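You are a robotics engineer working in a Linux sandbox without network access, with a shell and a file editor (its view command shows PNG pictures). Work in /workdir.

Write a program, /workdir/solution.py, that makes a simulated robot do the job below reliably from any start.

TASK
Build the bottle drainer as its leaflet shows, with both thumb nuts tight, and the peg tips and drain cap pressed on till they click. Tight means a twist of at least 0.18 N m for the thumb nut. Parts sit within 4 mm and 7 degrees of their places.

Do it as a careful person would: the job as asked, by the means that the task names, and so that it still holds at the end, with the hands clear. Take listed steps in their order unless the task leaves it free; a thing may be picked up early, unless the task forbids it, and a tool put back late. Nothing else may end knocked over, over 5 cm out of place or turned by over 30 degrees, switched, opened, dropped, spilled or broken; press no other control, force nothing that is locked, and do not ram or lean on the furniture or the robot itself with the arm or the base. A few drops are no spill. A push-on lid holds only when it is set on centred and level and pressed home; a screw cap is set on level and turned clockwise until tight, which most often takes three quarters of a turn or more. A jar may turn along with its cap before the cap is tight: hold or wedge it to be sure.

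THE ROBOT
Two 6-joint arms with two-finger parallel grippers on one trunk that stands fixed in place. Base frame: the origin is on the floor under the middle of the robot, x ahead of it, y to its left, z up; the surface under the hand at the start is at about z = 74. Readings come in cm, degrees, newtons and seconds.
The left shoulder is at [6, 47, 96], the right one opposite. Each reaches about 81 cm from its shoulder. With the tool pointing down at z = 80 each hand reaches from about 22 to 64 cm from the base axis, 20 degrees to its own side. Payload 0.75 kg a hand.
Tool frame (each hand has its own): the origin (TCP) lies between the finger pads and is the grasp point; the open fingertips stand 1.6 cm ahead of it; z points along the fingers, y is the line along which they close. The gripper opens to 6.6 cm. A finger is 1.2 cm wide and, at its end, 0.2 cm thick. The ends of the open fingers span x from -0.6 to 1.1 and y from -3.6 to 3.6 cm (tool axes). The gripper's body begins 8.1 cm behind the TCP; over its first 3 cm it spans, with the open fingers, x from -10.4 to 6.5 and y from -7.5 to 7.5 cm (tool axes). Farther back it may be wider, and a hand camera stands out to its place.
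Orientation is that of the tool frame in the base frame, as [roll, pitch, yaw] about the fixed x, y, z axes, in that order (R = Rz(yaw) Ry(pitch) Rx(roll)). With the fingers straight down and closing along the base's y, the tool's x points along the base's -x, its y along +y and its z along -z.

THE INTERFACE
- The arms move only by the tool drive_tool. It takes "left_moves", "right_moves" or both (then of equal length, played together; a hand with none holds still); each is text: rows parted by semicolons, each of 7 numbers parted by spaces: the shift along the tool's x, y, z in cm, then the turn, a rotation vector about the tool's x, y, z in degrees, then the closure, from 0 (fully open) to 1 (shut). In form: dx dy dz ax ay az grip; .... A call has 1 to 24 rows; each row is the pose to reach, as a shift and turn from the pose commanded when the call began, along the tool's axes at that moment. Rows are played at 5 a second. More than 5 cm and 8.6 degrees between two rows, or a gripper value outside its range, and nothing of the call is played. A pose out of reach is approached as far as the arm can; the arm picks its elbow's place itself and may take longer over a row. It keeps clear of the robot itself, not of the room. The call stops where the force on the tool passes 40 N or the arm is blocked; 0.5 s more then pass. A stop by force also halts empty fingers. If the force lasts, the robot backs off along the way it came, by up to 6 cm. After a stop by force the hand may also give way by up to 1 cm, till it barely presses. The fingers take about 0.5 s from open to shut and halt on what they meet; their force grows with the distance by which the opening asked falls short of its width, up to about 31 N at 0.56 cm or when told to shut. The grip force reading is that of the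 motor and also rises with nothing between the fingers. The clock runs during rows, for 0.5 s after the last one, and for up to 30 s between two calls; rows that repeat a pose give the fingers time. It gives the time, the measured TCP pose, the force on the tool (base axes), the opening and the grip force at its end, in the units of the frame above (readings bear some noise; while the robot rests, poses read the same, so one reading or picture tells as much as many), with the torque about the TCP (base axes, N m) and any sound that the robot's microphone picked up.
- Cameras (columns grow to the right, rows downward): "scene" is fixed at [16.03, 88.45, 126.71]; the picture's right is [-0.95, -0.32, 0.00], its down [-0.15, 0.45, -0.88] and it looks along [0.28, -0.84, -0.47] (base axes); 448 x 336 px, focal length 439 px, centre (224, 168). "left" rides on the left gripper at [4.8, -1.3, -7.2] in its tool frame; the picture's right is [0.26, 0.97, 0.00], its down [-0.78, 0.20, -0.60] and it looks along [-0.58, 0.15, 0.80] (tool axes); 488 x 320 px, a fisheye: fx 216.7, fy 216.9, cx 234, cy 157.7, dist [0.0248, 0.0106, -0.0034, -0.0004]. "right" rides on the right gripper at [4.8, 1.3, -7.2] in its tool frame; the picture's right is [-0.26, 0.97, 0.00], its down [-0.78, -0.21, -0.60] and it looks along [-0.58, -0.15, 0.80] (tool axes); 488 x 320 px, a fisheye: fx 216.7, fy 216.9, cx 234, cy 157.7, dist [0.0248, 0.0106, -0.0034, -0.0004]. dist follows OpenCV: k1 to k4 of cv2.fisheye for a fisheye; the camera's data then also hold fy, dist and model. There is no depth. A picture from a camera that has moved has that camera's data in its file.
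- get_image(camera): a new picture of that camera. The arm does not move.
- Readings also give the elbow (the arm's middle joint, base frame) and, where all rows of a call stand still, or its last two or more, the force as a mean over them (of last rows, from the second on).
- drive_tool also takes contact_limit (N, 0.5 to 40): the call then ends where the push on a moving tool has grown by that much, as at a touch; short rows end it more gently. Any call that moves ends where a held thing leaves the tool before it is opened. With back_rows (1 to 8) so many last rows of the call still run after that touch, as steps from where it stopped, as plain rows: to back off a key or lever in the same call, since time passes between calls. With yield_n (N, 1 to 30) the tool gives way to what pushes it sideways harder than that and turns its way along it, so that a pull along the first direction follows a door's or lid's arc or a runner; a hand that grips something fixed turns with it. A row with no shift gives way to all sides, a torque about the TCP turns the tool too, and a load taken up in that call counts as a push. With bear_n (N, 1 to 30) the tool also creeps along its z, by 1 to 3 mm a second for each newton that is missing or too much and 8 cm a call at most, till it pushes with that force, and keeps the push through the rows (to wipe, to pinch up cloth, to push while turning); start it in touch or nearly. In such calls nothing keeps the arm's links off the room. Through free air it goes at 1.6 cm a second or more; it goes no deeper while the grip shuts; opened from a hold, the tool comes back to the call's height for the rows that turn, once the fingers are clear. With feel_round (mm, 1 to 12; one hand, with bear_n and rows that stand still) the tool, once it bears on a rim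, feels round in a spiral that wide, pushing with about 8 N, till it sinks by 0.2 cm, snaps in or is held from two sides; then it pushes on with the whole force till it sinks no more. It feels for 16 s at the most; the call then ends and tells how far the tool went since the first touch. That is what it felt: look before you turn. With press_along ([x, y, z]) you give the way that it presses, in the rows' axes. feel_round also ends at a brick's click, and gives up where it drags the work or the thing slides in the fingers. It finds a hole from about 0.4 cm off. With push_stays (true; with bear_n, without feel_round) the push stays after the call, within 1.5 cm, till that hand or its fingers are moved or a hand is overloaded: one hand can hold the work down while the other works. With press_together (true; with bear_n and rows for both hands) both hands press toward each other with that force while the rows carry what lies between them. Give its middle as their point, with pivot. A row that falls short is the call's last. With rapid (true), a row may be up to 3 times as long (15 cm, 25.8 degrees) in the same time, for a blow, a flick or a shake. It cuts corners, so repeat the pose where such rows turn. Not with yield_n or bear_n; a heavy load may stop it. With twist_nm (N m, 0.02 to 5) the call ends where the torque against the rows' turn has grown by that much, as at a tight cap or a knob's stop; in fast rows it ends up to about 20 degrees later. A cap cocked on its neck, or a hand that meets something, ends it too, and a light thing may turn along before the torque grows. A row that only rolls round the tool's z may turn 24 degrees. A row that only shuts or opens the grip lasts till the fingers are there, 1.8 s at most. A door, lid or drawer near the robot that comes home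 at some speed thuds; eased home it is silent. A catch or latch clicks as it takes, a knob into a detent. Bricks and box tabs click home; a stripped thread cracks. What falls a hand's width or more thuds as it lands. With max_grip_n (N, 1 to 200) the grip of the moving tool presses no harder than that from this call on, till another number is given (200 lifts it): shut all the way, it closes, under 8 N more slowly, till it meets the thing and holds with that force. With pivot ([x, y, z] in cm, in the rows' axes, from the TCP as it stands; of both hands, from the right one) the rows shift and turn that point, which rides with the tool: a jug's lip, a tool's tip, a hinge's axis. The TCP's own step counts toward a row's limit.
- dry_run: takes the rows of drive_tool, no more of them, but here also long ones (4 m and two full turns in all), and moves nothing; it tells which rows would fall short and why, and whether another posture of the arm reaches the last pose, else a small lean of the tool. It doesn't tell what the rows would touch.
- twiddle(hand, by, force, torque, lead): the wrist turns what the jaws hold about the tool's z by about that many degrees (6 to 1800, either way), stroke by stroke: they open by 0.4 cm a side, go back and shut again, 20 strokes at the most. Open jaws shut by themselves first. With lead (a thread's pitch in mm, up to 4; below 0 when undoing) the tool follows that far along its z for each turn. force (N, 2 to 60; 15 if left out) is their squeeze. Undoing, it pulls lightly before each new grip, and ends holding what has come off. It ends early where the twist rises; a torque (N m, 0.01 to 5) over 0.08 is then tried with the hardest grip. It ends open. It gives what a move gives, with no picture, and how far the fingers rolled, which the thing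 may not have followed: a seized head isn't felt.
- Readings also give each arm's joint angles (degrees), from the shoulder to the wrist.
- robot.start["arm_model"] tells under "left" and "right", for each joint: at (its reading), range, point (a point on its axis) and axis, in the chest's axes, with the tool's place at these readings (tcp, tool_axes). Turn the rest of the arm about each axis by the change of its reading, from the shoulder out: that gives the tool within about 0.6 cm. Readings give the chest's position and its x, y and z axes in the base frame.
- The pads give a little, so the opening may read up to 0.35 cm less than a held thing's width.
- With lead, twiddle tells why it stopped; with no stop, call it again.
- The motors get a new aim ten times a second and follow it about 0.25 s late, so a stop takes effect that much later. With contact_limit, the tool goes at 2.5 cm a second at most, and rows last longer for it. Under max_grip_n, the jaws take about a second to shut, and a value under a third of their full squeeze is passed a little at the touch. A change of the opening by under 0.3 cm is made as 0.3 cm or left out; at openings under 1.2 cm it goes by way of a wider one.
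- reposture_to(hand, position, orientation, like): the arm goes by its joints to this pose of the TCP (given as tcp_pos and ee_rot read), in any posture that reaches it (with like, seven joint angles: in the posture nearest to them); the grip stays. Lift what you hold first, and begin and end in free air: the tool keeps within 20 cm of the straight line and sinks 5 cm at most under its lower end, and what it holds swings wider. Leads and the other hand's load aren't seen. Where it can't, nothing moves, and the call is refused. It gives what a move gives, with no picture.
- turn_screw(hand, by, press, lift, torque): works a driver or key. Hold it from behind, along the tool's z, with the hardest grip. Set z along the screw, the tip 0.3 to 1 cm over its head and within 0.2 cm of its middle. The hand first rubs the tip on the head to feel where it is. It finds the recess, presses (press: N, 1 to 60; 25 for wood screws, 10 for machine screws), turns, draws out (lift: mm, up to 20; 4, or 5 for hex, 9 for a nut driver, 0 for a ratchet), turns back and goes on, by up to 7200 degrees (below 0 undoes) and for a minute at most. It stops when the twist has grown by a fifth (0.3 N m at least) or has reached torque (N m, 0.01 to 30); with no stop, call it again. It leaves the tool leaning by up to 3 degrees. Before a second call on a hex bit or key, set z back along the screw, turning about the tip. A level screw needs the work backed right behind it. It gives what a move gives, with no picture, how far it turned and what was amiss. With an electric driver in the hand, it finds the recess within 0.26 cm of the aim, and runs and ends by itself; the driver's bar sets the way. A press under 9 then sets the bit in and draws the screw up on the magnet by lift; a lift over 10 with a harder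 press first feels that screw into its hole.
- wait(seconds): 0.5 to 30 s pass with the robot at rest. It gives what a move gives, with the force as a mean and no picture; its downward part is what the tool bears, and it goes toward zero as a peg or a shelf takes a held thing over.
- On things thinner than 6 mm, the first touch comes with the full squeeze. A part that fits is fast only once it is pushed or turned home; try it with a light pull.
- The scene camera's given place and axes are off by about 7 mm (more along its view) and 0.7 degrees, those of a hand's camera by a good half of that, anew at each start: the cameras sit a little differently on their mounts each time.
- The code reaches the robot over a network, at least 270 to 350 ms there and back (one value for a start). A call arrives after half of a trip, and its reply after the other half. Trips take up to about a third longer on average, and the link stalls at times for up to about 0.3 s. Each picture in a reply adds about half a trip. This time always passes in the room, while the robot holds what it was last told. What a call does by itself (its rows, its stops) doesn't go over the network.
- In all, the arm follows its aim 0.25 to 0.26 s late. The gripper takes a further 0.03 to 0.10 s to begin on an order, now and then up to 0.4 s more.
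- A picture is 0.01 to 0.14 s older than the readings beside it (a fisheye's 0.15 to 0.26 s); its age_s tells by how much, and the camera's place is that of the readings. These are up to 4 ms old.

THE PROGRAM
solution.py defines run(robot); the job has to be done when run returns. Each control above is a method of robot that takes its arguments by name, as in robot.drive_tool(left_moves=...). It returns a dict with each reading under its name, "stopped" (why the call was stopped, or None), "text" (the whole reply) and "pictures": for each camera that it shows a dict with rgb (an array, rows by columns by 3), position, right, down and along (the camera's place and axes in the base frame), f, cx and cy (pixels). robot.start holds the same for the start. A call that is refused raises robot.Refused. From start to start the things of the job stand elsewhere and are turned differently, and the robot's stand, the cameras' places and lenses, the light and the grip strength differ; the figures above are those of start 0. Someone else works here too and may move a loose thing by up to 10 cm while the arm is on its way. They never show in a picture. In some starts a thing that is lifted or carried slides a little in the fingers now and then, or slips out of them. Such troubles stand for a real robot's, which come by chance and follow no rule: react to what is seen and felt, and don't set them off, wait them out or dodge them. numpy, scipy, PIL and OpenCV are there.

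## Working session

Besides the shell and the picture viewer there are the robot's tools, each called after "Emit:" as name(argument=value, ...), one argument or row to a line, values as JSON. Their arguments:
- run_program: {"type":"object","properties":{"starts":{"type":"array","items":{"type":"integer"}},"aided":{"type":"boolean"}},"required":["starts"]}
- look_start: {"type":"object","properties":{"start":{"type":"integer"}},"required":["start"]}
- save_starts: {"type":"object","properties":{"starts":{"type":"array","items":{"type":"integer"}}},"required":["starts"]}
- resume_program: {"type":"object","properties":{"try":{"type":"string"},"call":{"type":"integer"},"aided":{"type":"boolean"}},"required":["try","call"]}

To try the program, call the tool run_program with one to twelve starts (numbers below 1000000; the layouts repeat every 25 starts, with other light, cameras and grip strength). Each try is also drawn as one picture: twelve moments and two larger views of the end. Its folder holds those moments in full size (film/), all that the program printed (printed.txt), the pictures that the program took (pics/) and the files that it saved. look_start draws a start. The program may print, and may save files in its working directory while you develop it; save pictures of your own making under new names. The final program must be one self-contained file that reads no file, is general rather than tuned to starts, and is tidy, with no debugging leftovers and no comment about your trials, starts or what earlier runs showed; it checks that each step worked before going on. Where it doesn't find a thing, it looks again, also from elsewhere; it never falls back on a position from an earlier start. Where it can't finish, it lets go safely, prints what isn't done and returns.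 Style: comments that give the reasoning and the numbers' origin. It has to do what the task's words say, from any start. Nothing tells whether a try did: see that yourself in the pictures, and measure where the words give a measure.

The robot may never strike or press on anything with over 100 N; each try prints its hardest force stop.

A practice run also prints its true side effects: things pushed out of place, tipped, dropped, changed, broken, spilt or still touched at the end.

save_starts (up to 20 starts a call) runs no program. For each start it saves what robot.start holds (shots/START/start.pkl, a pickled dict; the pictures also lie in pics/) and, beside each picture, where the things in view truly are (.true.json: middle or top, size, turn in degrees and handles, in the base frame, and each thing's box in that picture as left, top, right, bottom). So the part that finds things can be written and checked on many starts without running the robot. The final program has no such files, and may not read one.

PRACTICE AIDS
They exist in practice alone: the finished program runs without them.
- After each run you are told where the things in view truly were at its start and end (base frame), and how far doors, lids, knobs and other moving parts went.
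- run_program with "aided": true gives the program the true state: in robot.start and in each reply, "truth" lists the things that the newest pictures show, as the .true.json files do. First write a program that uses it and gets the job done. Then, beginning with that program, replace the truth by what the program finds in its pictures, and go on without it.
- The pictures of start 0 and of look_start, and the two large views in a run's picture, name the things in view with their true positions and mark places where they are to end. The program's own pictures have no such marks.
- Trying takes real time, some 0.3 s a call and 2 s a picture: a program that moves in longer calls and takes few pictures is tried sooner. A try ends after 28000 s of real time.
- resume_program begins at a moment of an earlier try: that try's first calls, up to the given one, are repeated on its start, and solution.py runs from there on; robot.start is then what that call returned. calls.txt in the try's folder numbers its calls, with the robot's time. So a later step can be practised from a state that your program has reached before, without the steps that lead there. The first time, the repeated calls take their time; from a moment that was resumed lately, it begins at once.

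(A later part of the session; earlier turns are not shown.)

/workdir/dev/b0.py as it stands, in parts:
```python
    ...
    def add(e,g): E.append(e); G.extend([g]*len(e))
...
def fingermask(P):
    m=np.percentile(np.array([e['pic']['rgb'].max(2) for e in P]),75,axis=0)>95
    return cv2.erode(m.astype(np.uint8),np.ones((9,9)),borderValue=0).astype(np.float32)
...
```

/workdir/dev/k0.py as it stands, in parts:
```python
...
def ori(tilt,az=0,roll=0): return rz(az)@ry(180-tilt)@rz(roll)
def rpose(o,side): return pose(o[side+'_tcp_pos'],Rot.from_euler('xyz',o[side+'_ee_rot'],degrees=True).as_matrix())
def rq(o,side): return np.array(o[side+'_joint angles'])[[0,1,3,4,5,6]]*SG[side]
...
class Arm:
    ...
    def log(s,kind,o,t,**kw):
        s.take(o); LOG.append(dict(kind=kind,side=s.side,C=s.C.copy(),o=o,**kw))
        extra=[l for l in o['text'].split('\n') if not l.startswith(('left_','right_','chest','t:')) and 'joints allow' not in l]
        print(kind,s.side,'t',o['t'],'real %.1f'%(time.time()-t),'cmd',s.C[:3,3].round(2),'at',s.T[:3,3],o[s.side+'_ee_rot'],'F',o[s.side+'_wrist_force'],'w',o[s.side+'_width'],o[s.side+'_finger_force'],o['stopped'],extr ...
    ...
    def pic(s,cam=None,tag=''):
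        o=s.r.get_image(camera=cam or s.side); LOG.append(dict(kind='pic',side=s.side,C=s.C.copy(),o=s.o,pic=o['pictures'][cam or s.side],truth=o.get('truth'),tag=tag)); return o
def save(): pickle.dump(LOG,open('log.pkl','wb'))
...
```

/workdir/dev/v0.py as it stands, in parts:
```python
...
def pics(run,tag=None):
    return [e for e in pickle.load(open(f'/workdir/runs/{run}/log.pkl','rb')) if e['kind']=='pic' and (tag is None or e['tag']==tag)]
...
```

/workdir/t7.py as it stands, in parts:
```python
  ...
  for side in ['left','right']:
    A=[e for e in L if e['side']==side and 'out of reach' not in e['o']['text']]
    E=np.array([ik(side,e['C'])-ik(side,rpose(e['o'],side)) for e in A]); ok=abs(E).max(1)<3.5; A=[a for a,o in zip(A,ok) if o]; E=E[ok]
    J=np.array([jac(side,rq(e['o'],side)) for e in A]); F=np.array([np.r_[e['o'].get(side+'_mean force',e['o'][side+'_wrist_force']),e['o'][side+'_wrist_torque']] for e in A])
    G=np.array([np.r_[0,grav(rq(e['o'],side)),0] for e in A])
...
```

```bash
mkdir -p /workdir/src; cd /workdir; cat > src/a_geom.py <<'E'
import cv2
import numpy as np
from scipy import ndimage
from scipy.optimize import least_squares
from scipy.spatial.transform import Rotation

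TABLE = 74.0  # from the robot's description; the calibration makes this plane the table
EX, EY, EZ = np.eye(3)
inv = np.linalg.inv


class Failed(Exception):
    """A step did not work; the caller may try it another way."""


# ---------------------------------------------------------------- geometry
# Lengths are in cm, angles in degrees. A pose is a 4 x 4 matrix; most helpers also take stacks of them.

def norm(v):
    return np.sqrt(np.einsum('...i,...i', v, v))


def unit(v):
    return v / (norm(v)[..., None] + 1e-12)


def wrap(angle, period=360):
    return (angle + period / 2) % period - period / 2


def heading(v):
    return np.degrees(np.arctan2(v[..., 1], v[..., 0]))


def between(a, b):
    return np.degrees(np.arccos(np.clip((unit(a) * unit(b)).sum(-1), -1, 1)))


def shift(*v):
    """The pose that only shifts, by one vector or by its three components."""
    v = np.asarray(v[0], float) if len(v) == 1 else np.stack(np.broadcast_arrays(*v), -1)
    T = np.tile(np.eye(4), v.shape[:-1] + (1, 1))
    T[..., :3, 3] = v
    return T


def turn(axis, angle):
    """The pose that only turns, about 'x', 'y' or 'z'."""
    i, j = {'x': (1, 2), 'y': (2, 0), 'z': (0, 1)}[axis]
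    c, s = np.cos(np.radians(angle)), np.sin(np.radians(angle))
    T = np.tile(np.eye(4), np.shape(angle) + (1, 1))
    T[..., i, i], T[..., i, j], T[..., j, i], T[..., j, j] = c, -s, s, c
    return T


def pose(v):
    """The pose for six numbers: a shift and a rotation vector."""
    v = np.asarray(v, float)
    T = shift(v[..., :3])
    T[..., :3, :3] = Rotation.from_rotvec(np.radians(v[..., 3:]).reshape(-1, 3)).as_matrix().reshape(
        v.shape[:-1] + (3, 3))
    return T


def six(T):
    """The six numbers of a pose."""
    w = Rotation.from_matrix(T[..., :3, :3].reshape(-1, 3, 3)).as_rotvec(degrees=True)
    return np.concatenate([T[..., :3, 3], w.reshape(T.shape[:-2] + (3,))], -1)


def apply(T, points):
    """Points (n x 3) carried by a pose, or by each pose of a stack."""
    points = np.asarray(points, float)
    if points.ndim == 1:
        return T[..., :3, :3] @ points + T[..., :3, 3]
    return points @ np.swapaxes(T[..., :3, :3], -1, -2) + T[..., None, :3, 3]


def flat(x, y, yaw=0, height=0):
    """An upright pose on or over the table."""
    return shift(x, y, TABLE + height) @ turn('z', yaw)


def grid(*axes):
    """All combinations of the given values, one array for each axis."""
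    return [a.ravel() for a in np.meshgrid(*axes, indexing='ij')]
E
cat > src/b_arm.py <<'E'
# ---------------------------------------------------------------- the arms
# Link lengths and joint ranges are those of robot.start["arm_model"], the ranges less a margin. The elbow
# keeps away from the stretched arm (11 degrees) and the wrist from the straight one, where it would spin.
UPPER_ARM, FOREARM, HAND_LENGTH = np.array([5.955, 0, 30.0]), 30.0, 19.97
JOINT_LOW, JOINT_HIGH = np.array([-100, -60, 33, -168, 11, -170]), np.array([100, 69, 150, 168, 122, 170])
OPENING = 6.6
# A joint at rest is off its command by a sag, per unit of load(), and by its friction against the way it
# last went; beyond the motor the link bends a little more. All three were measured on these arms (degrees).
SAG = np.array([0, 1.3, 0.42, 0.3, 0.3, 0])
FRICTION = np.array([0.14, 0.98, 0.40, 0.15, 0.22, 0.18])
FLEX = np.array([0, 0.1, 0.45, 0.2, 0, 0])


def links(q):
    """Elbow, wrist and tool poses from the shoulder, for joint angles q."""
    q = np.moveaxis(np.asarray(q, float), -1, 0)
    elbow = turn('z', q[0]) @ turn('y', q[1]) @ shift(UPPER_ARM)
    wrist = elbow @ turn('y', q[2]) @ shift(FOREARM * EZ) @ turn('z', q[3])
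    return elbow, wrist, wrist @ turn('y', q[4]) @ turn('z', q[5]) @ shift(HAND_LENGTH * EZ)


def joints(T):
    """Joint angles (elbow up, wrist bent forward) for a tool pose from the shoulder; stretched if too far."""
    w = T[..., :3, 3] - HAND_LENGTH * T[..., :3, 2]
    upper, crook = norm(UPPER_ARM), np.arctan2(UPPER_ARM[0], UPPER_ARM[2])
    bend = np.arccos(np.clip((norm(w) ** 2 - upper ** 2 - FOREARM ** 2) / (2 * upper * FOREARM), -1, 1))
    lift = (np.arctan2(norm(w[..., :2]), w[..., 2])
            - np.arctan2(FOREARM * np.sin(bend), upper + FOREARM * np.cos(bend)))
    W = turn('y', -np.degrees(lift + bend)) @ turn('z', -heading(w)) @ T
    return np.degrees(np.stack([
        np.arctan2(w[..., 1], w[..., 0]), lift - crook, bend + crook, np.arctan2(W[..., 1, 2], W[..., 0, 2]),
        np.arccos(np.clip(W[..., 2, 2], -1, 1)), np.arctan2(W[..., 2, 1], -W[..., 2, 0])], -1))


def load(q):
    """The share of its greatest weight torque that each joint bears, with the mass at the links' middles."""
    elbow, wrist, tool = links(q)
    e, w = elbow[..., :3, 3], wrist[..., :3, 3]
    hand = 8 * tool[..., :3, 2]

    def torque(lever, axis):
        return (np.cross(lever, -EZ) * axis).sum(-1)

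    none = np.zeros(e.shape[:-1])
    return np.stack([none, torque(0.87 * e + 1.35 * w + hand, elbow[..., :3, 1]) / 80,
                     torque(1.35 * (w - e) + hand, elbow[..., :3, 1]) / 40,
                     torque(hand, wrist[..., :3, 2]) / 8, torque(hand, wrist[..., :3, 1]) / 8, none], -1)


class Arm:
    """One arm. Joint angles are the motors'; tool() and solve() turn them into true poses and back."""

    def __init__(self, robot, side):
        self.robot, self.side = robot, side
        self.sign = s = 1 if side == 'left' else -1
        self.shoulder = np.array([6, 47 * s, 96.0])
        self.signs = np.array([-s, 1, 1, -s, 1, -s])  # the left arm reads three joints the other way round
        # The camera's mount as described; errors are six joint offsets, then the mount's and the shoulder's.
        self.mount = shift(4.8, -1.3 * s, -7.2)
        self.mount[:3, :3] = Rotation.from_matrix(
            [[0.256 * s, -0.776, -0.577], [0.967, 0.206 * s, 0.153 * s], [0, -0.597, 0.802]]).as_matrix()
        self.errors = np.zeros(18)
        self.closure = 0.0
        self.held = self.grasp = None
        self.read(robot.start)
        self.aim = None  # the commanded angles; unknown at the start and after a stop
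        self.way = np.zeros(6)

    def read(self, reply):
        self.reply = reply
        T = shift(np.array(reply[self.side + '_tcp_pos']) - self.shoulder)
        T[:3, :3] = Rotation.from_euler('xyz', reply[self.side + '_ee_rot'], degrees=True).as_matrix()
        self.q = joints(T)  # finer than the joint readings, which are rounded to 0.1 degrees
        self.width = reply[self.side + '_width']
        self.force = np.array(reply.get(self.side + '_mean force', reply[self.side + '_wrist_force']))

    def tool(self, q=None, errors=None):
        q = self.q if q is None else q
        e = self.errors if errors is None else errors
        return shift(self.shoulder) @ pose(e[12:]) @ links(q + e[:6] + FLEX * load(q))[2]

    def eye(self, errors=None):
        """The camera's pose in the tool frame."""
        return self.mount @ pose((self.errors if errors is None else errors)[6:12])

    def solve(self, T):
        q = joints(inv(shift(self.shoulder) @ pose(self.errors[12:])) @ T) - self.errors[:6]
        return q - FLEX * load(q)

    @staticmethod
    def slack(q):
        """How far the nearest joint is from the end of its range; below zero the pose is out of reach."""
        return np.minimum(q - JOINT_LOW, JOINT_HIGH - q).min(-1)

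    def reposture(self, q):
        """Command angles outright, which makes the command known again."""
        T = links(q)[2]
        self.read(self.robot.reposture_to(
            hand=self.side, position=(T[:3, 3] + self.shoulder).tolist(),
            orientation=Rotation.from_matrix(T[:3, :3]).as_euler('xyz', degrees=True).tolist(),
            like=np.insert(q * self.signs, 2, 0).tolist()))
        self.aim = q

    def send(self, aims, **options):
        """Play commanded angles as rows, with rows put in between where a step is too long for one."""
        if self.aim is None:
            self.reposture(self.q - SAG * load(self.q))
        rows = [self.aim]
        for aim in aims:
            T = links(np.linspace(rows[-1], aim, 9))[2]
            step = six(inv(T[:-1]) @ T[1:]) * 8
            count = int(max(norm(step[:, :3]).max() / 4.8, norm(step[:, 3:]).max() / 8.3)) + 1
            rows += list(np.linspace(rows[-1], aim, count + 1)[1:])
        for first in range(1, len(rows), 24):
            part = np.array(rows[first:first + 24])
            text = '; '.join(' '.join('%.4f' % x for x in [*row, self.closure])
                             for row in six(inv(links(self.aim)[2]) @ links(part)[2]))
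            self.read(self.robot.drive_tool(**{self.side + '_moves': text}, **options))
            self.aim = part[-1]
            if self.reply['stopped'] or 'out of reach' in self.reply['text']:
                self.aim = None
                return False
        return True

    def lead(self, path):
        """The commands that make the joints follow a path: ahead of it by their sag and friction."""
        aims, last = [], self.q
        for q, sag in zip(path, SAG * load(np.array(path))):
            # A joint's lead swings over within 0.1 degrees of travel, so that a resting joint is left alone.
            self.way = np.clip(self.way + (q - last) / 0.05, -1, 1)
            aims.append(q - sag + FRICTION * self.way)
            last = q
        return aims

    def follow(self, path, **options):
        return self.send(self.lead(path), **options)

    def line(self, goal, step=1.5, start=None):
        """Joint angles along the straight line to a tool pose, step cm (or four times as many degrees) apart."""
        start = self.tool() if start is None else start
        whole = six(inv(start) @ goal)
        count = int(max(norm(whole[:3]), norm(whole[3:]) / 4) / step) + 1
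        return self.solve(start @ pose(np.linspace(0, 1, count + 1)[1:, None] * whole))
E
cat > src/c_base.py <<'E'
# ---------------------------------------------------------------- pictures

class Picture:
    """A picture from a hand's fisheye camera, with the camera's pose as well as it is known."""

    def __init__(self, arm):
        data = arm.robot.get_image(camera=arm.side)['pictures'][arm.side]
        self.arm, self.q, self.width = arm, arm.q, arm.width
        self.rgb = np.ascontiguousarray(data['rgb'], np.uint8)
        self.focal = np.array([data['f'], data.get('fy', data['f'])])
        self.centre = np.array([data['cx'], data['cy']])
        self.lens = np.r_[data['dist'][::-1], 1]
        self.camera = arm.tool() @ arm.eye()
        self.free = None

    def project(self, points):
        """Pixels for points in the camera's frame."""
        off = norm(points[..., :2]) + 1e-12
        angle = np.minimum(np.arctan2(off, points[..., 2]), 1.6)
        return self.centre + self.focal * points[..., :2] * (angle * np.polyval(self.lens, angle ** 2) / off)[..., None]

    def pixels(self, points):
        return self.project(apply(inv(self.camera), points))

    def rays(self, pixels):
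        """Unit directions in the camera's frame."""
        v = (pixels - self.centre) / self.focal
        angles = np.linspace(0, 1.6, 400)
        angle = np.interp(norm(v), angles * np.polyval(self.lens, angles ** 2), angles)[..., None]
        return np.concatenate([unit(v) * np.sin(angle), np.cos(angle)], -1)

    def brightness(self, blur):
        """Log brightness, so that an edge counts alike in light and shade; blue counts little, as the mat is blue."""
        return cv2.GaussianBlur(np.log(self.rgb.astype(np.float32) @ np.float32([0.45, 0.45, 0.1]) + 25), (0, 0), blur)


def sample(image, pixels):
    """An image's values at pixels of any array shape; zero outside."""
    flat_pixels = pixels.reshape(-1, 2).astype(np.float32)
    count = len(flat_pixels)
    padded = np.resize(flat_pixels, (count // 1024 + 1, 1024, 2))  # remap takes only short rows
    values = cv2.remap(image, padded, None, cv2.INTER_LINEAR)
    return values.reshape((-1,) + image.shape[2:])[:count].reshape(pixels.shape[:-1] + image.shape[2:])


# ---------------------------------------------------------------- the base
# Its frame lies on the table under its middle: x towards the box's end, y towards the posts' side. The
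# sizes were measured in close pictures. For each kind of socket: places, top, outer and inner half size.
HOOP_SOCKETS = [(-13.48 + 3.393 * k, y) for k in range(4) for y in (1.25, -6.24)], 2.74, 0.72, 0.28
PEG_SOCKETS = [(x, y) for y in (0.5, -5.99) for x in (1.19, 6.18)], 3.54, 1.075, 0.585
SPOUT = [(12.17, -7.19)], 2.65, 0.68, 0.32
POST_SOCKETS = [(-11.98, 7.39), (11.98, 7.39)], 4.4, (1.14, 1.14), (0.6, 0.6)
SEAT = [(12.165, -0.505)], 2.365, (3.06, 4.06), (2.65, 3.65)
RIM = [(0, 0)], 1.875, (16, 10), (15.525, 9.525)


def base_edges():
    """Points on the edges of the base's top faces: place, direction, and the way to the bright top face."""
    edges = []
    for places, top, outer, inner in (HOOP_SOCKETS, PEG_SOCKETS, SPOUT, POST_SOCKETS, SEAT, RIM):
        for x, y in places:
            for size, side in ((outer, -1), (inner, 1)):
                if np.isscalar(size):
                    frames = turn('z', np.linspace(0, 360, int(15 * outer), endpoint=False)) @ shift(size * EX)
                else:
                    frames = np.concatenate([
                        turn('z', 90 * k) @ shift(out, np.linspace(0.3 - half, half - 0.3, int(2.4 * half) + 2), 0)
                        for k, (out, half) in enumerate([size, size[::-1]] * 2)])
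                edges.append(np.stack([frames[:, :3, 3] + (x, y, top), frames[:, :3, 1], side * frames[:, :3, 0]], 1))
    return np.concatenate(edges)


BASE_EDGES = base_edges()


def project_edges(picture, T, edges):
    """Pixels, directions and normals of edge points whose frame lies at T from the camera."""
    at = picture.project(apply(T, edges[:, 0]))
    along = unit(picture.project(apply(T, edges[:, 0] + 0.01 * edges[:, 1])) - at)
    across = picture.project(apply(T, edges[:, 0] + 0.01 * edges[:, 2])) - at
    normal = along[:, ::-1] * (-1, 1)
    return at, along, normal * np.sign((normal * across).sum(1))[:, None]


def slopes(image, at, along, normal, reach):
    """The image's change per pixel along each normal, every half pixel, and the offsets that go with it."""
    offsets = np.arange(-np.ceil(reach) - 1, np.ceil(reach) + 1.1, 0.5)
    line = at[:, None] + offsets[:, None] * normal[:, None]
    profile = sum(sample(image, line + k * along[:, None]) for k in (-1, 0, 1)) / 3
    return profile[:, 2:] - profile[:, :-2], offsets[1:-1]


def peaks(slope, offsets):
    """Each slope where it is a peak, else zero, and its offset refined by a parabola."""
    a, b, c = slope[:, :-2], slope[:, 1:-1], slope[:, 2:]
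    is_peak = (b >= a) & (b > c) & (b > 0)
    return b * is_peak, offsets[1:-1] + is_peak * 0.25 * (a - c) / np.minimum(a - 2 * b + c, -1e-9)


NUDGES = pose(np.eye(6) * 1e-3)


def fit_base(picture, T, spreads, hidden=None):
    """Refine the base's pose T from the camera on its edges, sought within ever smaller spreads (pixels).

    Gives the pose, the share of edge points met, and the information matrix for a small pose before T.
    """
    eye = inv(T)[:3, 3]
    seen = sample(picture.free, picture.project(apply(T, BASE_EDGES[:, 0]))) > 0.99
    if hidden is not None:
        seen[seen] = ~hidden(BASE_EDGES[seen, 0] + 0.05 * EZ, eye)
    edges = BASE_EDGES[seen]
    if len(edges) < 40:
        return T, 0, np.zeros((6, 6))
    for spread in spreads:
        at, along, normal = project_edges(picture, T, edges)
        height, place = peaks(*slopes(picture.brightness(max(0.6, spread / 3)), at, along, normal, 2.5 * spread))
        best = np.arange(len(at)), (np.sqrt(height) * np.exp(-0.5 * (place / (1.5 * spread)) ** 2)).argmax(1)
        free = sample(picture.free, at) > 0.99
        weight, miss = free * (height[best] > 0.015) * np.minimum(height[best] / 0.08, 1), place[best]
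        J = ((picture.project(apply(NUDGES @ T, edges[:, 0])) - at) * normal).sum(-1).T / 1e-3
        step = np.zeros(6)
        for _ in range(5):
            robust = weight / (1 + ((miss - J @ step) / (0.6 * spread)) ** 2)
            information = J.T @ (J * robust[:, None])
            step = np.linalg.solve(information + np.eye(6), J.T @ (robust * miss))
        T = pose(step) @ T
    return T, (weight * (abs(miss - J @ step) < 0.8)).sum() / max(free.sum(), 100), information


def plan_view(picture, image, T, half, scale):
    """An image spread out on the plane 2 cm up in the frame at T from the camera: rows x, columns y."""
    x, y = np.mgrid[-half[0] * scale:half[0] * scale + 1, -half[1] * scale:half[1] * scale + 1] / scale
    return sample(image, picture.project(apply(T, np.stack([x, y, 0 * x + 2], -1))))


def match_base(picture, T):
    """Fit the base where it may lie several cm and degrees from T: match its edges in a plan view first."""
    view = plan_view(picture, picture.brightness(1), T, (26, 20), 3)
    free = plan_view(picture, picture.free, T, (26, 20), 3) > 0.99
    slope = np.dstack([cv2.Sobel(view, -1, 0, 1), cv2.Sobel(view, -1, 1, 0)]) * free[..., None] / 8
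    slope /= norm(slope)[..., None] + 0.05
    eye, matches = inv(T)[:3, 3], []
    for yaw, rise in zip(*grid(np.arange(-6, 7, 2), np.arange(-3, 4))):
        guess = shift(0, 0, rise) @ turn('z', yaw)
        ray = apply(guess, BASE_EDGES[:, 0]) - eye
        cell = np.rint((eye[:2] + ray[:, :2] * (2 - eye[2]) / ray[:, 2:] + (20, 14)) * 3).astype(int)
        template = np.zeros((121, 85, 2), np.float32)
        np.add.at(template, tuple(np.clip(cell, 0, (120, 84)).T), BASE_EDGES[:, 2, :2])
        _, score, _, (j, i) = cv2.minMaxLoc(cv2.matchTemplate(slope, template, cv2.TM_CCORR))
        matches.append((score, T @ shift(i / 3 - 6, j / 3 - 6, 0) @ guess))
    matches.sort(key=lambda match: -match[0])
    best = max((fit_base(picture, guess, (5, 5, 3, 3, 2, 1.5, 1)) for _, guess in matches[:6]), key=lambda f: f[1])
    return fit_base(picture, best[0], (2, 1, 0.8))


def spot_base(picture):
    """Fit the base anywhere before the robot: it is a bright oblong on a darker ground, either way round."""
    T = inv(picture.camera) @ flat(50, 0)
    free = plan_view(picture, picture.free, T, (45, 55), 1) > 0.99
    view = plan_view(picture, picture.brightness(1), T, (45, 55), 1)
    view = ((view - view[free].mean()) * free).astype(np.float32)
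    x, y = np.mgrid[-22:23, -22:23]
    matches = []
    for yaw in range(0, 180, 5):
        outside = (abs(apply(turn('z', -yaw), np.dstack([x, y, 0 * x]))[..., :2]) - RIM[2]).max(-1)
        template = np.float32((outside < 0) - 1.5 * ((outside > 0) & (outside < 2.5)))
        _, score, _, (j, i) = cv2.minMaxLoc(cv2.matchTemplate(view, template, cv2.TM_CCORR))
        matches.append((score, T @ shift(i - 23, j - 33, 0) @ turn('z', yaw)))
    guess = max(matches, key=lambda match: match[0])[1]
    return max((match_base(picture, guess @ turn('z', yaw)) for yaw in (0, 180)), key=lambda f: f[1])


# ---------------------------------------------------------------- calibration
# The hands truly lie "2 to 6 degrees" and the cameras some millimetres off their readings. Each picture of
# the base tells where the camera really was, and from these the errors of joints, mounts and shoulders follow.
ERROR_SIZES = np.repeat([4, 4, 0.45, 0.5, 0.35, 0.3], 3)
MODEL_NOISE = np.repeat([0.03, 0.1], 3)  # what this model leaves unexplained in a camera's pose


def calibrate(arms, sightings, stands):
    """Fit the arms' errors and the base's stands (x, y, yaw) to sightings: (arm, q, stand, pose, weights)."""
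    groups = []
    for k, arm in enumerate(arms):
        own = [s[1:] for s in sightings if s[0] is arm]
        if own:
            groups.append((arm, slice(18 * k, 18 * k + 18), *map(np.array, zip(*own))))

    def misses(x):
        bases = flat(*x[36:].reshape(-1, 3).T)
        return np.concatenate([
            np.einsum('nij,nj->ni', weights,
                      six(inv(arm.tool(q, x[own]) @ arm.eye(x[own])) @ bases[stand] @ inv(seen)))
            for arm, own, q, stand, seen, weights in groups])

    x = np.concatenate([arm.errors for arm in arms] + list(stands))
    prior = np.r_[np.tile(ERROR_SIZES, 2) ** -2.0, np.zeros(len(x) - 36)]
    for _ in range(4):
        miss = misses(x)
        J = np.stack([misses(x + nudge) - miss for nudge in np.eye(len(x)) * 1e-3], -1) / 1e-3
        trust = np.ones(len(miss))
        for _ in range(8):  # a sighting that disagrees with the rest is a false fit and fades out
            step = -np.linalg.solve(np.einsum('n,nij,nik->jk', trust, J, J) + np.diag(prior + 1e-6),
                                    np.einsum('n,nij,ni->j', trust, J, miss) + prior * x)
            left = norm(miss + J @ step)
            trust = 1 / (1 + (left / 5) ** 2)
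        x = x + step
        if abs(step).max() < 0.2:
            break
    arms[0].errors, arms[1].errors, stands[:] = x[:18], x[18:36], list(x[36:].reshape(-1, 3))
    return left


def sighting_weights(information):
    """Weights for a sighting; neighbouring edge points err together, so each counts as 1.5 pixels unsure."""
    covariance = inv(information / 1.5 ** 2 + 1e-2 * np.eye(6)) + np.diag(MODEL_NOISE ** 2)
    return np.linalg.cholesky(inv(covariance)).T
E
cat > dev/dbg.py <<'E'
# dev-only logging, appended after the sources
import sys, os, time, pickle
np.set_printoptions(precision=2, suppress=True, linewidth=220)
cv2.setNumThreads(1)
class Spy:
    def __init__(s, robot):
        s._r = robot; s.start = robot.start; s.Refused = robot.Refused; s.n = 0; s.t = 0; s.truth = robot.start.get('truth'); s.calls = open('spy.pkl', 'wb')
    def __getattr__(s, name):
        f = getattr(s._r, name)
        def g(**kw):
            s.n += 1
            try: o = f(**kw)
            except s.Refused as e:
                say('REFUSED', name, e); raise
            s.t = o.get('t', s.t); s.truth = o.get('truth') or s.truth
            if name != 'get_image':
                extra = [l for l in o['text'].split('\n') if not l.startswith(('left_', 'right_', 'chest', 't:')) and 'joints allow' not in l]
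                if extra or o['stopped']: say('  !', name, o['stopped'], extra)
            pickle.dump((s.n, name, kw, {k: v for k, v in o.items() if k not in ('pictures', 'text')}), s.calls); s.calls.flush()
            return o
        return g
SPY = None; OUT = None
def say(*a):
    if OUT is None: print(*a)
    else: print('[%d %.0fs c%.0f]' % (SPY.n, SPY.t, time.process_time()), *['%.2f' % x if isinstance(x, float) else x for x in a], file=OUT, flush=True)
def begin(robot):
    global SPY, OUT
    OUT = open('out.txt', 'w'); SPY = Spy(robot); return SPY, int(os.getcwd().split('start')[-1])
Arm.__getstate__ = lambda s: {k: v for k, v in s.__dict__.items() if k != 'robot'}
def wr(f, im): cv2.imwrite(f if '/' in f else '/workdir/v/' + f, np.ascontiguousarray(im[..., ::-1]) if im.ndim == 3 else im)
def tile(ims, c):
    ims = list(ims) + [0 * ims[0]] * (-len(ims) % c); return np.vstack([np.hstack(ims[i:i + c]) for i in range(0, len(ims), c)])
E
cat > build.py <<'E'
import glob,sys
src='\n\n'.join(open(f).read() for f in sorted(glob.glob('/workdir/src/*.py')))
open('/workdir/dev/lib.py','w').write("import os\nos.environ['OPENBLAS_NUM_THREADS']='1'\n"+src+'\n\n'+open('/workdir/dev/dbg.py').read())
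if len(sys.argv)>1:
    open('/workdir/solution.py','w').write(src if sys.argv[1]=='final' else "import sys; sys.path.insert(0,'/workdir/dev')\nfrom lib import *\nimport lib\n"+open('/workdir/dev/'+sys.argv[1]+'.py').read())
E
python build.py; cat > t8.py <<'E'
import sys; sys.path.insert(0,'dev')
from lib import *
import b0
class Fake:
    def get_image(s,camera): return {'pictures':{camera:s.pic}}
for s in [0,9,15]:
    P=b0.pics(f'006_start{s}','base'); R=Fake(); R.start=P[0]['o']; arms=[Arm(R,'left'),Arm(R,'right')]
    print([t for t in P[0]['truth'] if t['name']=='drainer base'],{k:v for k,v in P[0]['pic'].items() if k!='rgb'})
    S=[]
    for a in arms:
        Q=[e for e in P if e['side']==a.side]; m=b0.fingermask(Q); out=[]
        for e in Q:
            a.read(e['o']); R.pic=e['pic']; p=Picture(a); p.free=m; t=time.time()
            T,sc,H=spot_base(p); out.append(sc)
            if sc>.55: S.append((a,p.q,0,T,sighting_weights(H))); B=p.camera@T
        print(np.array(out),time.time()-t)
    st=[np.r_[B[:2,3],heading(B[:3,0])]]; t=time.time()
    print(calibrate(arms,S,st),st,time.time()-t); print(arms[0].errors,arms[1].errors)
E
python t8.py
```

```text
[{'name': 'drainer base', 'centre': [49.4, 7.3, 76.2], 'size': [32.0, 20.0, 4.4], 'yaw': 95.0, 'tilt': 0, 'foot_top_z': [74.0, 78.4]}] {'position': array([50.89, 16.13, 95.1 ]), 'right': array([ 0.98, -0.22, -0.02]), 'down': array([-0.17, -0.79,  0.59]), 'along': array([-0.14, -0.57, -0.81]), 'f': 216.7, 'cx': 234.0, 'cy': 157.7, 'fy': 216.9, 'dist': array([ 0.02,  0.01, -0.  , -0.  ]), 'model': 'fisheye', 'age_s': 0.171}
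[0.75 0.82 0.14 0.83 0.83 0.86 0.19 0.81 0.11 0.34 0.17 0.83 0.71 0.85 0.74 0.68] 0.478532075881958
[0.16 0.12 0.2  0.15 0.13 0.17 0.73 0.2  0.19 0.21 0.8  0.15 0.22 0.2  0.22 0.21] 0.445065975189209
[0.9  0.7  0.65 0.79 0.43 0.79 1.1  0.86 0.83 0.55 0.31 0.16 0.21] [array([49.75,  7.21, 94.8 ])] 0.11716532707214355
[ 2.   -0.63 -0.16 -5.21 -0.71  2.44  0.09 -0.22 -0.11 -0.27 -0.25 -0.15  0.01  0.01  0.   -0.24  0.18  0.01] [-0.26 -0.61  0.04  1.04 -2.    2.09 -0.04  0.18  0.2  -0.15  0.03  0.07 -0.01 -0.01 -0.04  0.02  0.   -0.  ]
[{'name': 'drainer base', 'centre': [48.3, -0.7, 76.2], 'size': [32.0, 20.0, 4.4], 'yaw': -89.0, 'tilt': 0, 'foot_top_z': [74.0, 78.4]}] {'position': array([47.81,  9.27, 94.57]), 'right': array([ 0.94, -0.32,  0.13]), 'down': array([-0.33, -0.72,  0.61]), 'along': array([-0.1 , -0.61, -0.78]), 'f': 216.7, 'cx': 234.0, 'cy': 157.7, 'fy': 216.9, 'dist': array([ 0.02,  0.01, -0.  , -0.  ]), 'model': 'fisheye', 'age_s': 0.248}
[0.15 0.82 0.79 0.22 0.81 0.17 0.79 0.23 0.1  0.2  0.22 0.79 0.74 0.14 0.73 0.72] 0.5075898170471191
[0.14 0.16 0.19 0.2  0.16 0.15 0.73 0.17 0.15 0.27 0.84 0.15 0.26 0.18 0.24 0.22] 0.58878493309021
[0.52 1.1  0.98 0.74 0.97 1.27 0.96 0.39 0.5  0.48] [array([ 47.73,  -0.35, -89.75])] 0.09334135055541992
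[-1.61 -0.18 -0.58  4.89  1.56  0.73  0.09 -0.67 -0.44 -0.08 -0.12 -0.08 -0.01 -0.04  0.02 -0.04  0.2  -0.01] [ 0.02 -0.09 -0.47  1.44  1.02  0.97 -0.28  0.05 -0.06  0.13  0.13  0.15  0.01  0.04  0.07 -0.04 -0.04  0.  ]
[{'name': 'drainer base', 'centre': [48.5, 4.5, 76.2], 'size': [32.0, 20.0, 4.4], 'yaw': -90.0, 'tilt': 0, 'foot_top_z': [74.0, 78.4]}] {'position': array([49.47, 13.28, 94.63]), 'right': array([ 0.96, -0.26,  0.04]), 'down': array([-0.23, -0.77,  0.6 ]), 'along': array([-0.13, -0.59, -0.8 ]), 'f': 216.7, 'cx': 234.0, 'cy': 157.7, 'fy': 216.9, 'dist': array([ 0.02,  0.01, -0.  , -0.  ]), 'model': 'fisheye', 'age_s': 0.255}
[0.24 0.21 0.81 0.21 0.15 0.78 0.18 0.17 0.11 0.22 0.21 0.72 0.72 0.75 0.66 0.7 ] 0.4276444911956787
[0.11 0.17 0.2  0.78 0.13 0.15 0.68 0.13 0.23 0.18 0.81 0.14 0.22 0.14 0.13 0.14] 0.46916890144348145
[0.85 0.69 0.77 0.73 1.01 0.93 0.22 0.65 0.42 0.53] [array([ 48.56,   4.56, -90.22])] 0.07549142837524414
[-0.09 -0.56 -0.01  0.21 -0.5   2.82 -0.35  0.16 -0.85  0.5  -0.03  0.08 -0.   -0.03  0.04  0.05 -0.02 -0.  ] [-0.03 -0.21 -0.32  0.11 -0.05  2.13  0.29 -0.2  -0.37  0.31 -0.22 -0.16  0.    0.03  0.13  0.03  0.02 -0.  ]
```

```bash
cd /workdir; python - <<'E'
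s=open('src/c_base.py').read()
a=s.index('def plan_view'); b=s.index('# ---------------------------------------------------------------- calibration')
s=s[:a]+'''def match_base(picture, T, reach, yaws, rises):
    """Likely poses of the base within reach (cm) of T, best first: its edges are matched in a plan view."""
    x, y = np.mgrid[-3 * (reach + 20):3 * (reach + 20) + 1, -3 * (reach + 20):3 * (reach + 20) + 1] / 3
    pixels = picture.project(apply(T, np.dstack([x, y, 0 * x + 2])))
    view, free = sample(picture.brightness(1), pixels), sample(picture.free, pixels) > 0.99
    slope = np.dstack([cv2.Sobel(view, -1, 0, 1), cv2.Sobel(view, -1, 1, 0)]) * free[..., None] / 8
    slope /= norm(slope)[..., None] + 0.05
    eye, matches = inv(T)[:3, 3], []
    for yaw, rise in zip(*grid(yaws, rises)):
        guess = shift(0, 0, rise) @ turn('z', yaw)
        ray = apply(guess, BASE_EDGES[:, 0]) - eye
        cell = np.rint((eye[:2] + ray[:, :2] * (2 - eye[2]) / ray[:, 2:] + 20) * 3).astype(int)
        template = np.zeros((121, 121, 2), np.float32)
        np.add.at(template, tuple(np.clip(cell, 0, 120).T), BASE_EDGES[:, 2] @ guess[:2, :3].T)
        _, score, _, (j, i) = cv2.minMaxLoc(cv2.matchTemplate(slope, template, cv2.TM_CCORR))
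        matches.append((score, T @ shift(i / 3 - reach, j / 3 - reach, 0) @ guess))
    return [guess for _, guess in sorted(matches, key=lambda match: -match[0])]


def seek_base(picture, T):
    """Fit the base where it may lie several cm and degrees from T."""
    guesses = match_base(picture, T, 6, np.arange(-6, 7, 2), np.arange(-3, 4))[:6]
    best = max((fit_base(picture, guess, (5, 5, 3, 3, 2, 1.5, 1)) for guess in guesses), key=lambda f: f[1])
    return fit_base(picture, best[0], (2, 1, 0.8))


def spot_base(picture):
    """Fit the base anywhere before the robot, turned any way."""
    guesses = match_base(picture, inv(picture.camera) @ flat(50, 0), 28, np.arange(0, 360, 4), [0])[:4]
    return max((seek_base(picture, guess) for guess in guesses), key=lambda f: f[1])


'''+s[b:]
open('src/c_base.py','w').write(s)
E
python build.py; python t8.py | grep -v position
```

```text
[0.75 0.81 0.75 0.83 0.83 0.86 0.78 0.31 0.89 0.81 0.84 0.83 0.71 0.85 0.73 0.68] 1.5418128967285156
[0.81 0.22 0.24 0.81 0.82 0.82 0.33 0.33 0.83 0.81 0.26 0.75 0.32 0.26 0.8  0.78] 1.3630857467651367
[0.92 0.71 1.81 0.54 0.73 0.61 0.49 0.66 0.65 1.11 1.26 1.13 0.97 0.72 0.3  0.95 0.65 0.74 0.41 0.87 0.75 0.97 1.15 0.71] [array([49.9 ,  7.39, 94.98])] 0.13357138633728027
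[ 2.22 -0.56 -0.08 -5.25 -0.84  2.51  0.08 -0.22 -0.09 -0.24 -0.24 -0.14  0.01  0.03  0.11 -0.23  0.15  0.01] [-0.21 -0.24 -0.24  0.97 -2.22  2.01 -0.01  0.17  0.28 -0.2  -0.02  0.03 -0.01 -0.03  0.08  0.09  0.03 -0.  ]
[0.78 0.82 0.28 0.89 0.81 0.81 0.79 0.78 0.89 0.88 0.2  0.79 0.74 0.8  0.73 0.73] 1.5607571601867676
[0.87 0.8  0.8  0.82 0.8  0.84 0.72 0.76 0.81 0.85 0.84 0.81 0.8  0.78 0.79 0.81] 1.4652600288391113
[1.46 0.61 0.66 1.38 0.86 0.47 0.98 0.87 0.62 0.83 1.11 0.93 1.51 0.57 1.01 0.51 1.15 1.21 0.57 0.57 1.05 0.76 0.48 0.43 0.47 1.14 1.02 1.   0.54 1.19] [array([ 47.95,  -0.34, -89.43])] 0.08078169822692871
[-1.37 -0.1  -0.73  4.93  1.68  0.63  0.08 -0.66 -0.49 -0.07 -0.15 -0.11 -0.01 -0.22 -0.06 -0.08  0.19 -0.01] [-0.6  -0.14 -0.49  1.95  1.23 -0.33 -0.33 -0.04  0.07  0.23  0.21  0.19  0.01  0.22  0.08  0.12 -0.02 -0.  ]
[0.74 0.76 0.81 0.22 0.78 0.78 0.8  0.74 0.37 0.86 0.26 0.72 0.72 0.76 0.66 0.4 ] 1.4419374465942383
[0.81 0.35 0.79 0.78 0.76 0.8  0.68 0.69 0.73 0.79 0.81 0.78 0.79 0.73 0.74 0.76] 1.402801513671875
[0.91 0.33 0.94 0.63 0.71 0.51 1.   0.37 1.01 0.98 0.98 0.86 1.2  0.89 1.43 0.71 0.65 1.19 1.08 0.62 1.12 0.41 0.48 0.71 1.   0.86 1.06] [array([ 48.59,   4.49, -90.1 ])] 0.08464264869689941
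[-0.05 -0.47 -0.09  0.26 -0.48  2.71 -0.35  0.17 -0.89  0.49 -0.07  0.05 -0.   -0.13  0.1   0.08  0.03 -0.  ] [-0.31 -0.45 -0.26  0.31  0.2   1.57  0.31 -0.2  -0.41  0.34 -0.24 -0.19  0.    0.13  0.03  0.08  0.13 -0.  ]
```

```bash
cd /workdir; cat > dev/e1.py <<'E'
def attitude(tilt,az,roll): return turn('z',az)@turn('y',180-tilt)@turn('z',roll)
GAZE=unit(np.array([-.27,0,1.]))
def look(a,P,tilt,roll,daz=0,z=98,d=None):
    P=np.array(P,float); az=heading(P-a.shoulder)+daz
    for t in np.arange(tilt,85,3):
        R=attitude(t,az,roll); g=apply(R,GAZE); c=apply(R,a.eye()[:3,3])
        dd=d or (z+c[2]-P[2])/max(-g[2],.2); q=a.solve(shift(P-c-dd*g)@R)
        if a.slack(q)>2 and a.tool(q)[0,3]>22: return q
def go(a,q):
    T0,T1=a.tool(),a.tool(q); n=int(abs(q-a.q).max()/6)+2
    path=np.linspace(a.q,q,n+1)[1:]; T=a.tool(path); low=min(T0[2,3],T1[2,3],98)
    for _ in range(5):
        T=a.tool(path); path[:,1]-=np.maximum(low-T[:,2,3],0)/norm(T[:,:2,3]-a.shoulder[:2])*57
    a.follow(list(path)+[q]*2)
def run(robot):
    robot,start=begin(robot); t0=time.time()
    arms=[Arm(robot,'left'),Arm(robot,'right')]; pics=[]; S=[]; stands=[]
    def home(a): return a.solve(shift(33,a.sign*50,106)@attitude(0,0,0))
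    def snap(a,tag):
        p=Picture(a); p.tag=tag; p.truth=robot.truth; p.other=(arms[a is arms[0]].q,arms[a is arms[0]].width); pics.append(p); return p
    def mask(a):
        own=[p for p in pics if p.arm is a]; m=np.percentile(np.array([p.rgb.max(2) for p in own]),75,axis=0)>85
        for p in own: p.free=cv2.erode(m.astype(np.uint8),np.ones((9,9)),borderValue=0).astype(np.float32)
    try:
        for a in arms: a.reposture(home(a))
        for a in arms:
            s=a.sign; new=[]
            for P,tilt,roll,z in [((56,4),0,0,106),((52,4+s*4),0,-s*70,102),((52,4+s*4),0,s*70,102)]:
                go(a,look(a,(*P,74),tilt,roll,z=z)); new.append(snap(a,'first'))
            mask(a)
            for p in new:
                T,sc,H=spot_base(p); say('spot',sc)
                if sc>.55:
                    S.append((a,p.q,0,T,sighting_weights(H))); B=p.camera@T; stands=stands or [np.r_[B[:2,3],heading(B[:3,0])]]
            calibrate(arms,S,stands); xb,yb=stands[0][:2]
            for P,tilt,roll,daz in [((-4,10),0,140,0),((-24,12),0,100,0),((-22,36),0,60,0),((0,34),0,90,0),((12,30),0,10,0),((12,8),0,20,0),((-5,8),30,0,35),((-12,4),0,0,0),((-26,14),0,0,0),((-20,36),10,0,0),((-4,30),20,-20,0),((6,32),0,-80,0),((-5,8),30,-30,-35),((-14,20),0,-90,0),((-4,10),0,-140,0),((10,6),0,-120,0)]:
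                q=look(a,(xb+P[0],yb+s*P[1],74),tilt,s*roll,daz*s)
                if q is None: say('no view',P); continue
                go(a,q); p=snap(a,'survey'); mask(a); T0=inv(p.camera)@flat(*stands[0]); T,sc,H=fit_base(p,T0,(5,5,3,3,2,1.5,1,1,.8))
                say(P,'err',a.q-q,'fit',sc,six(T@inv(T0)))
                if sc>.55: S.append((a,p.q,0,T,sighting_weights(H))); calibrate(arms,S,stands)
            go(a,home(a)); say(a.errors,stands)
        L,R=arms
        if start in (1,2):
            a,b=(R,L) if start==1 else (L,R)
            for cl in (0,.85):
                a.closure=cl
                for roll in (-150,-105,-60,-15,30,75,120,165)[::1 if cl==0 else -1]:
                    go(a,a.solve(shift(42,a.sign*8,92)@attitude(0,-a.sign*45,roll)))
                    if roll==-150 and cl==0:
                        q=look(b,(42,a.sign*8,97),72,0,d=27,daz=-b.sign*18); say(q); go(b,q)
                    snap(b,'grip')
            a.closure=0; go(b,home(b)); go(a,home(a))
        if start in (4,5,10):
            a=L; P=apply(flat(*stands[0]),(1.19,-5.99,3.0)); az=heading(P-a.shoulder)
            for t in range(0,60,3):
                T=shift(P)@attitude(t,az,0)
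                if a.slack(a.solve(T))>2: break
            a.closure=.45; go(a,a.solve(shift(0,0,20)@T)); a.follow(a.line(shift(0,0,4)@T)); a.follow(a.line(T,.5)); say('at',t,six(a.tool()@inv(T))[3:],a.tool()[:3,3]-P,a.force); snap(a,'drag')
            a.closure=1; a.send([a.aim]*3); say('shut',a.width,a.force); snap(a,'drag')
            for k in range(1,9):
                G=shift(-k,0,0)@T; a.follow(a.line(G,.4)); say('drag',a.tool()[:3,3]-G[:3,3],a.force,a.width)
            snap(a,'drag'); a.closure=.45; a.send([a.aim]*3); a.follow(a.line(shift(0,0,20)@G)); a.closure=0; a.send([a.aim]*3); snap(a,'drag')
    finally:
        for p in pics: p.free=None
        pickle.dump((arms,pics,S,stands),open('data.pkl','wb')); print('T %.0f %.0f cpu %.0f'%(t0%10000,time.time()-t0,time.process_time()))
E
python build.py e1; df -h . | tail -1
```

```text
/dev/vda        252G  1.9G   80G   3% /
```

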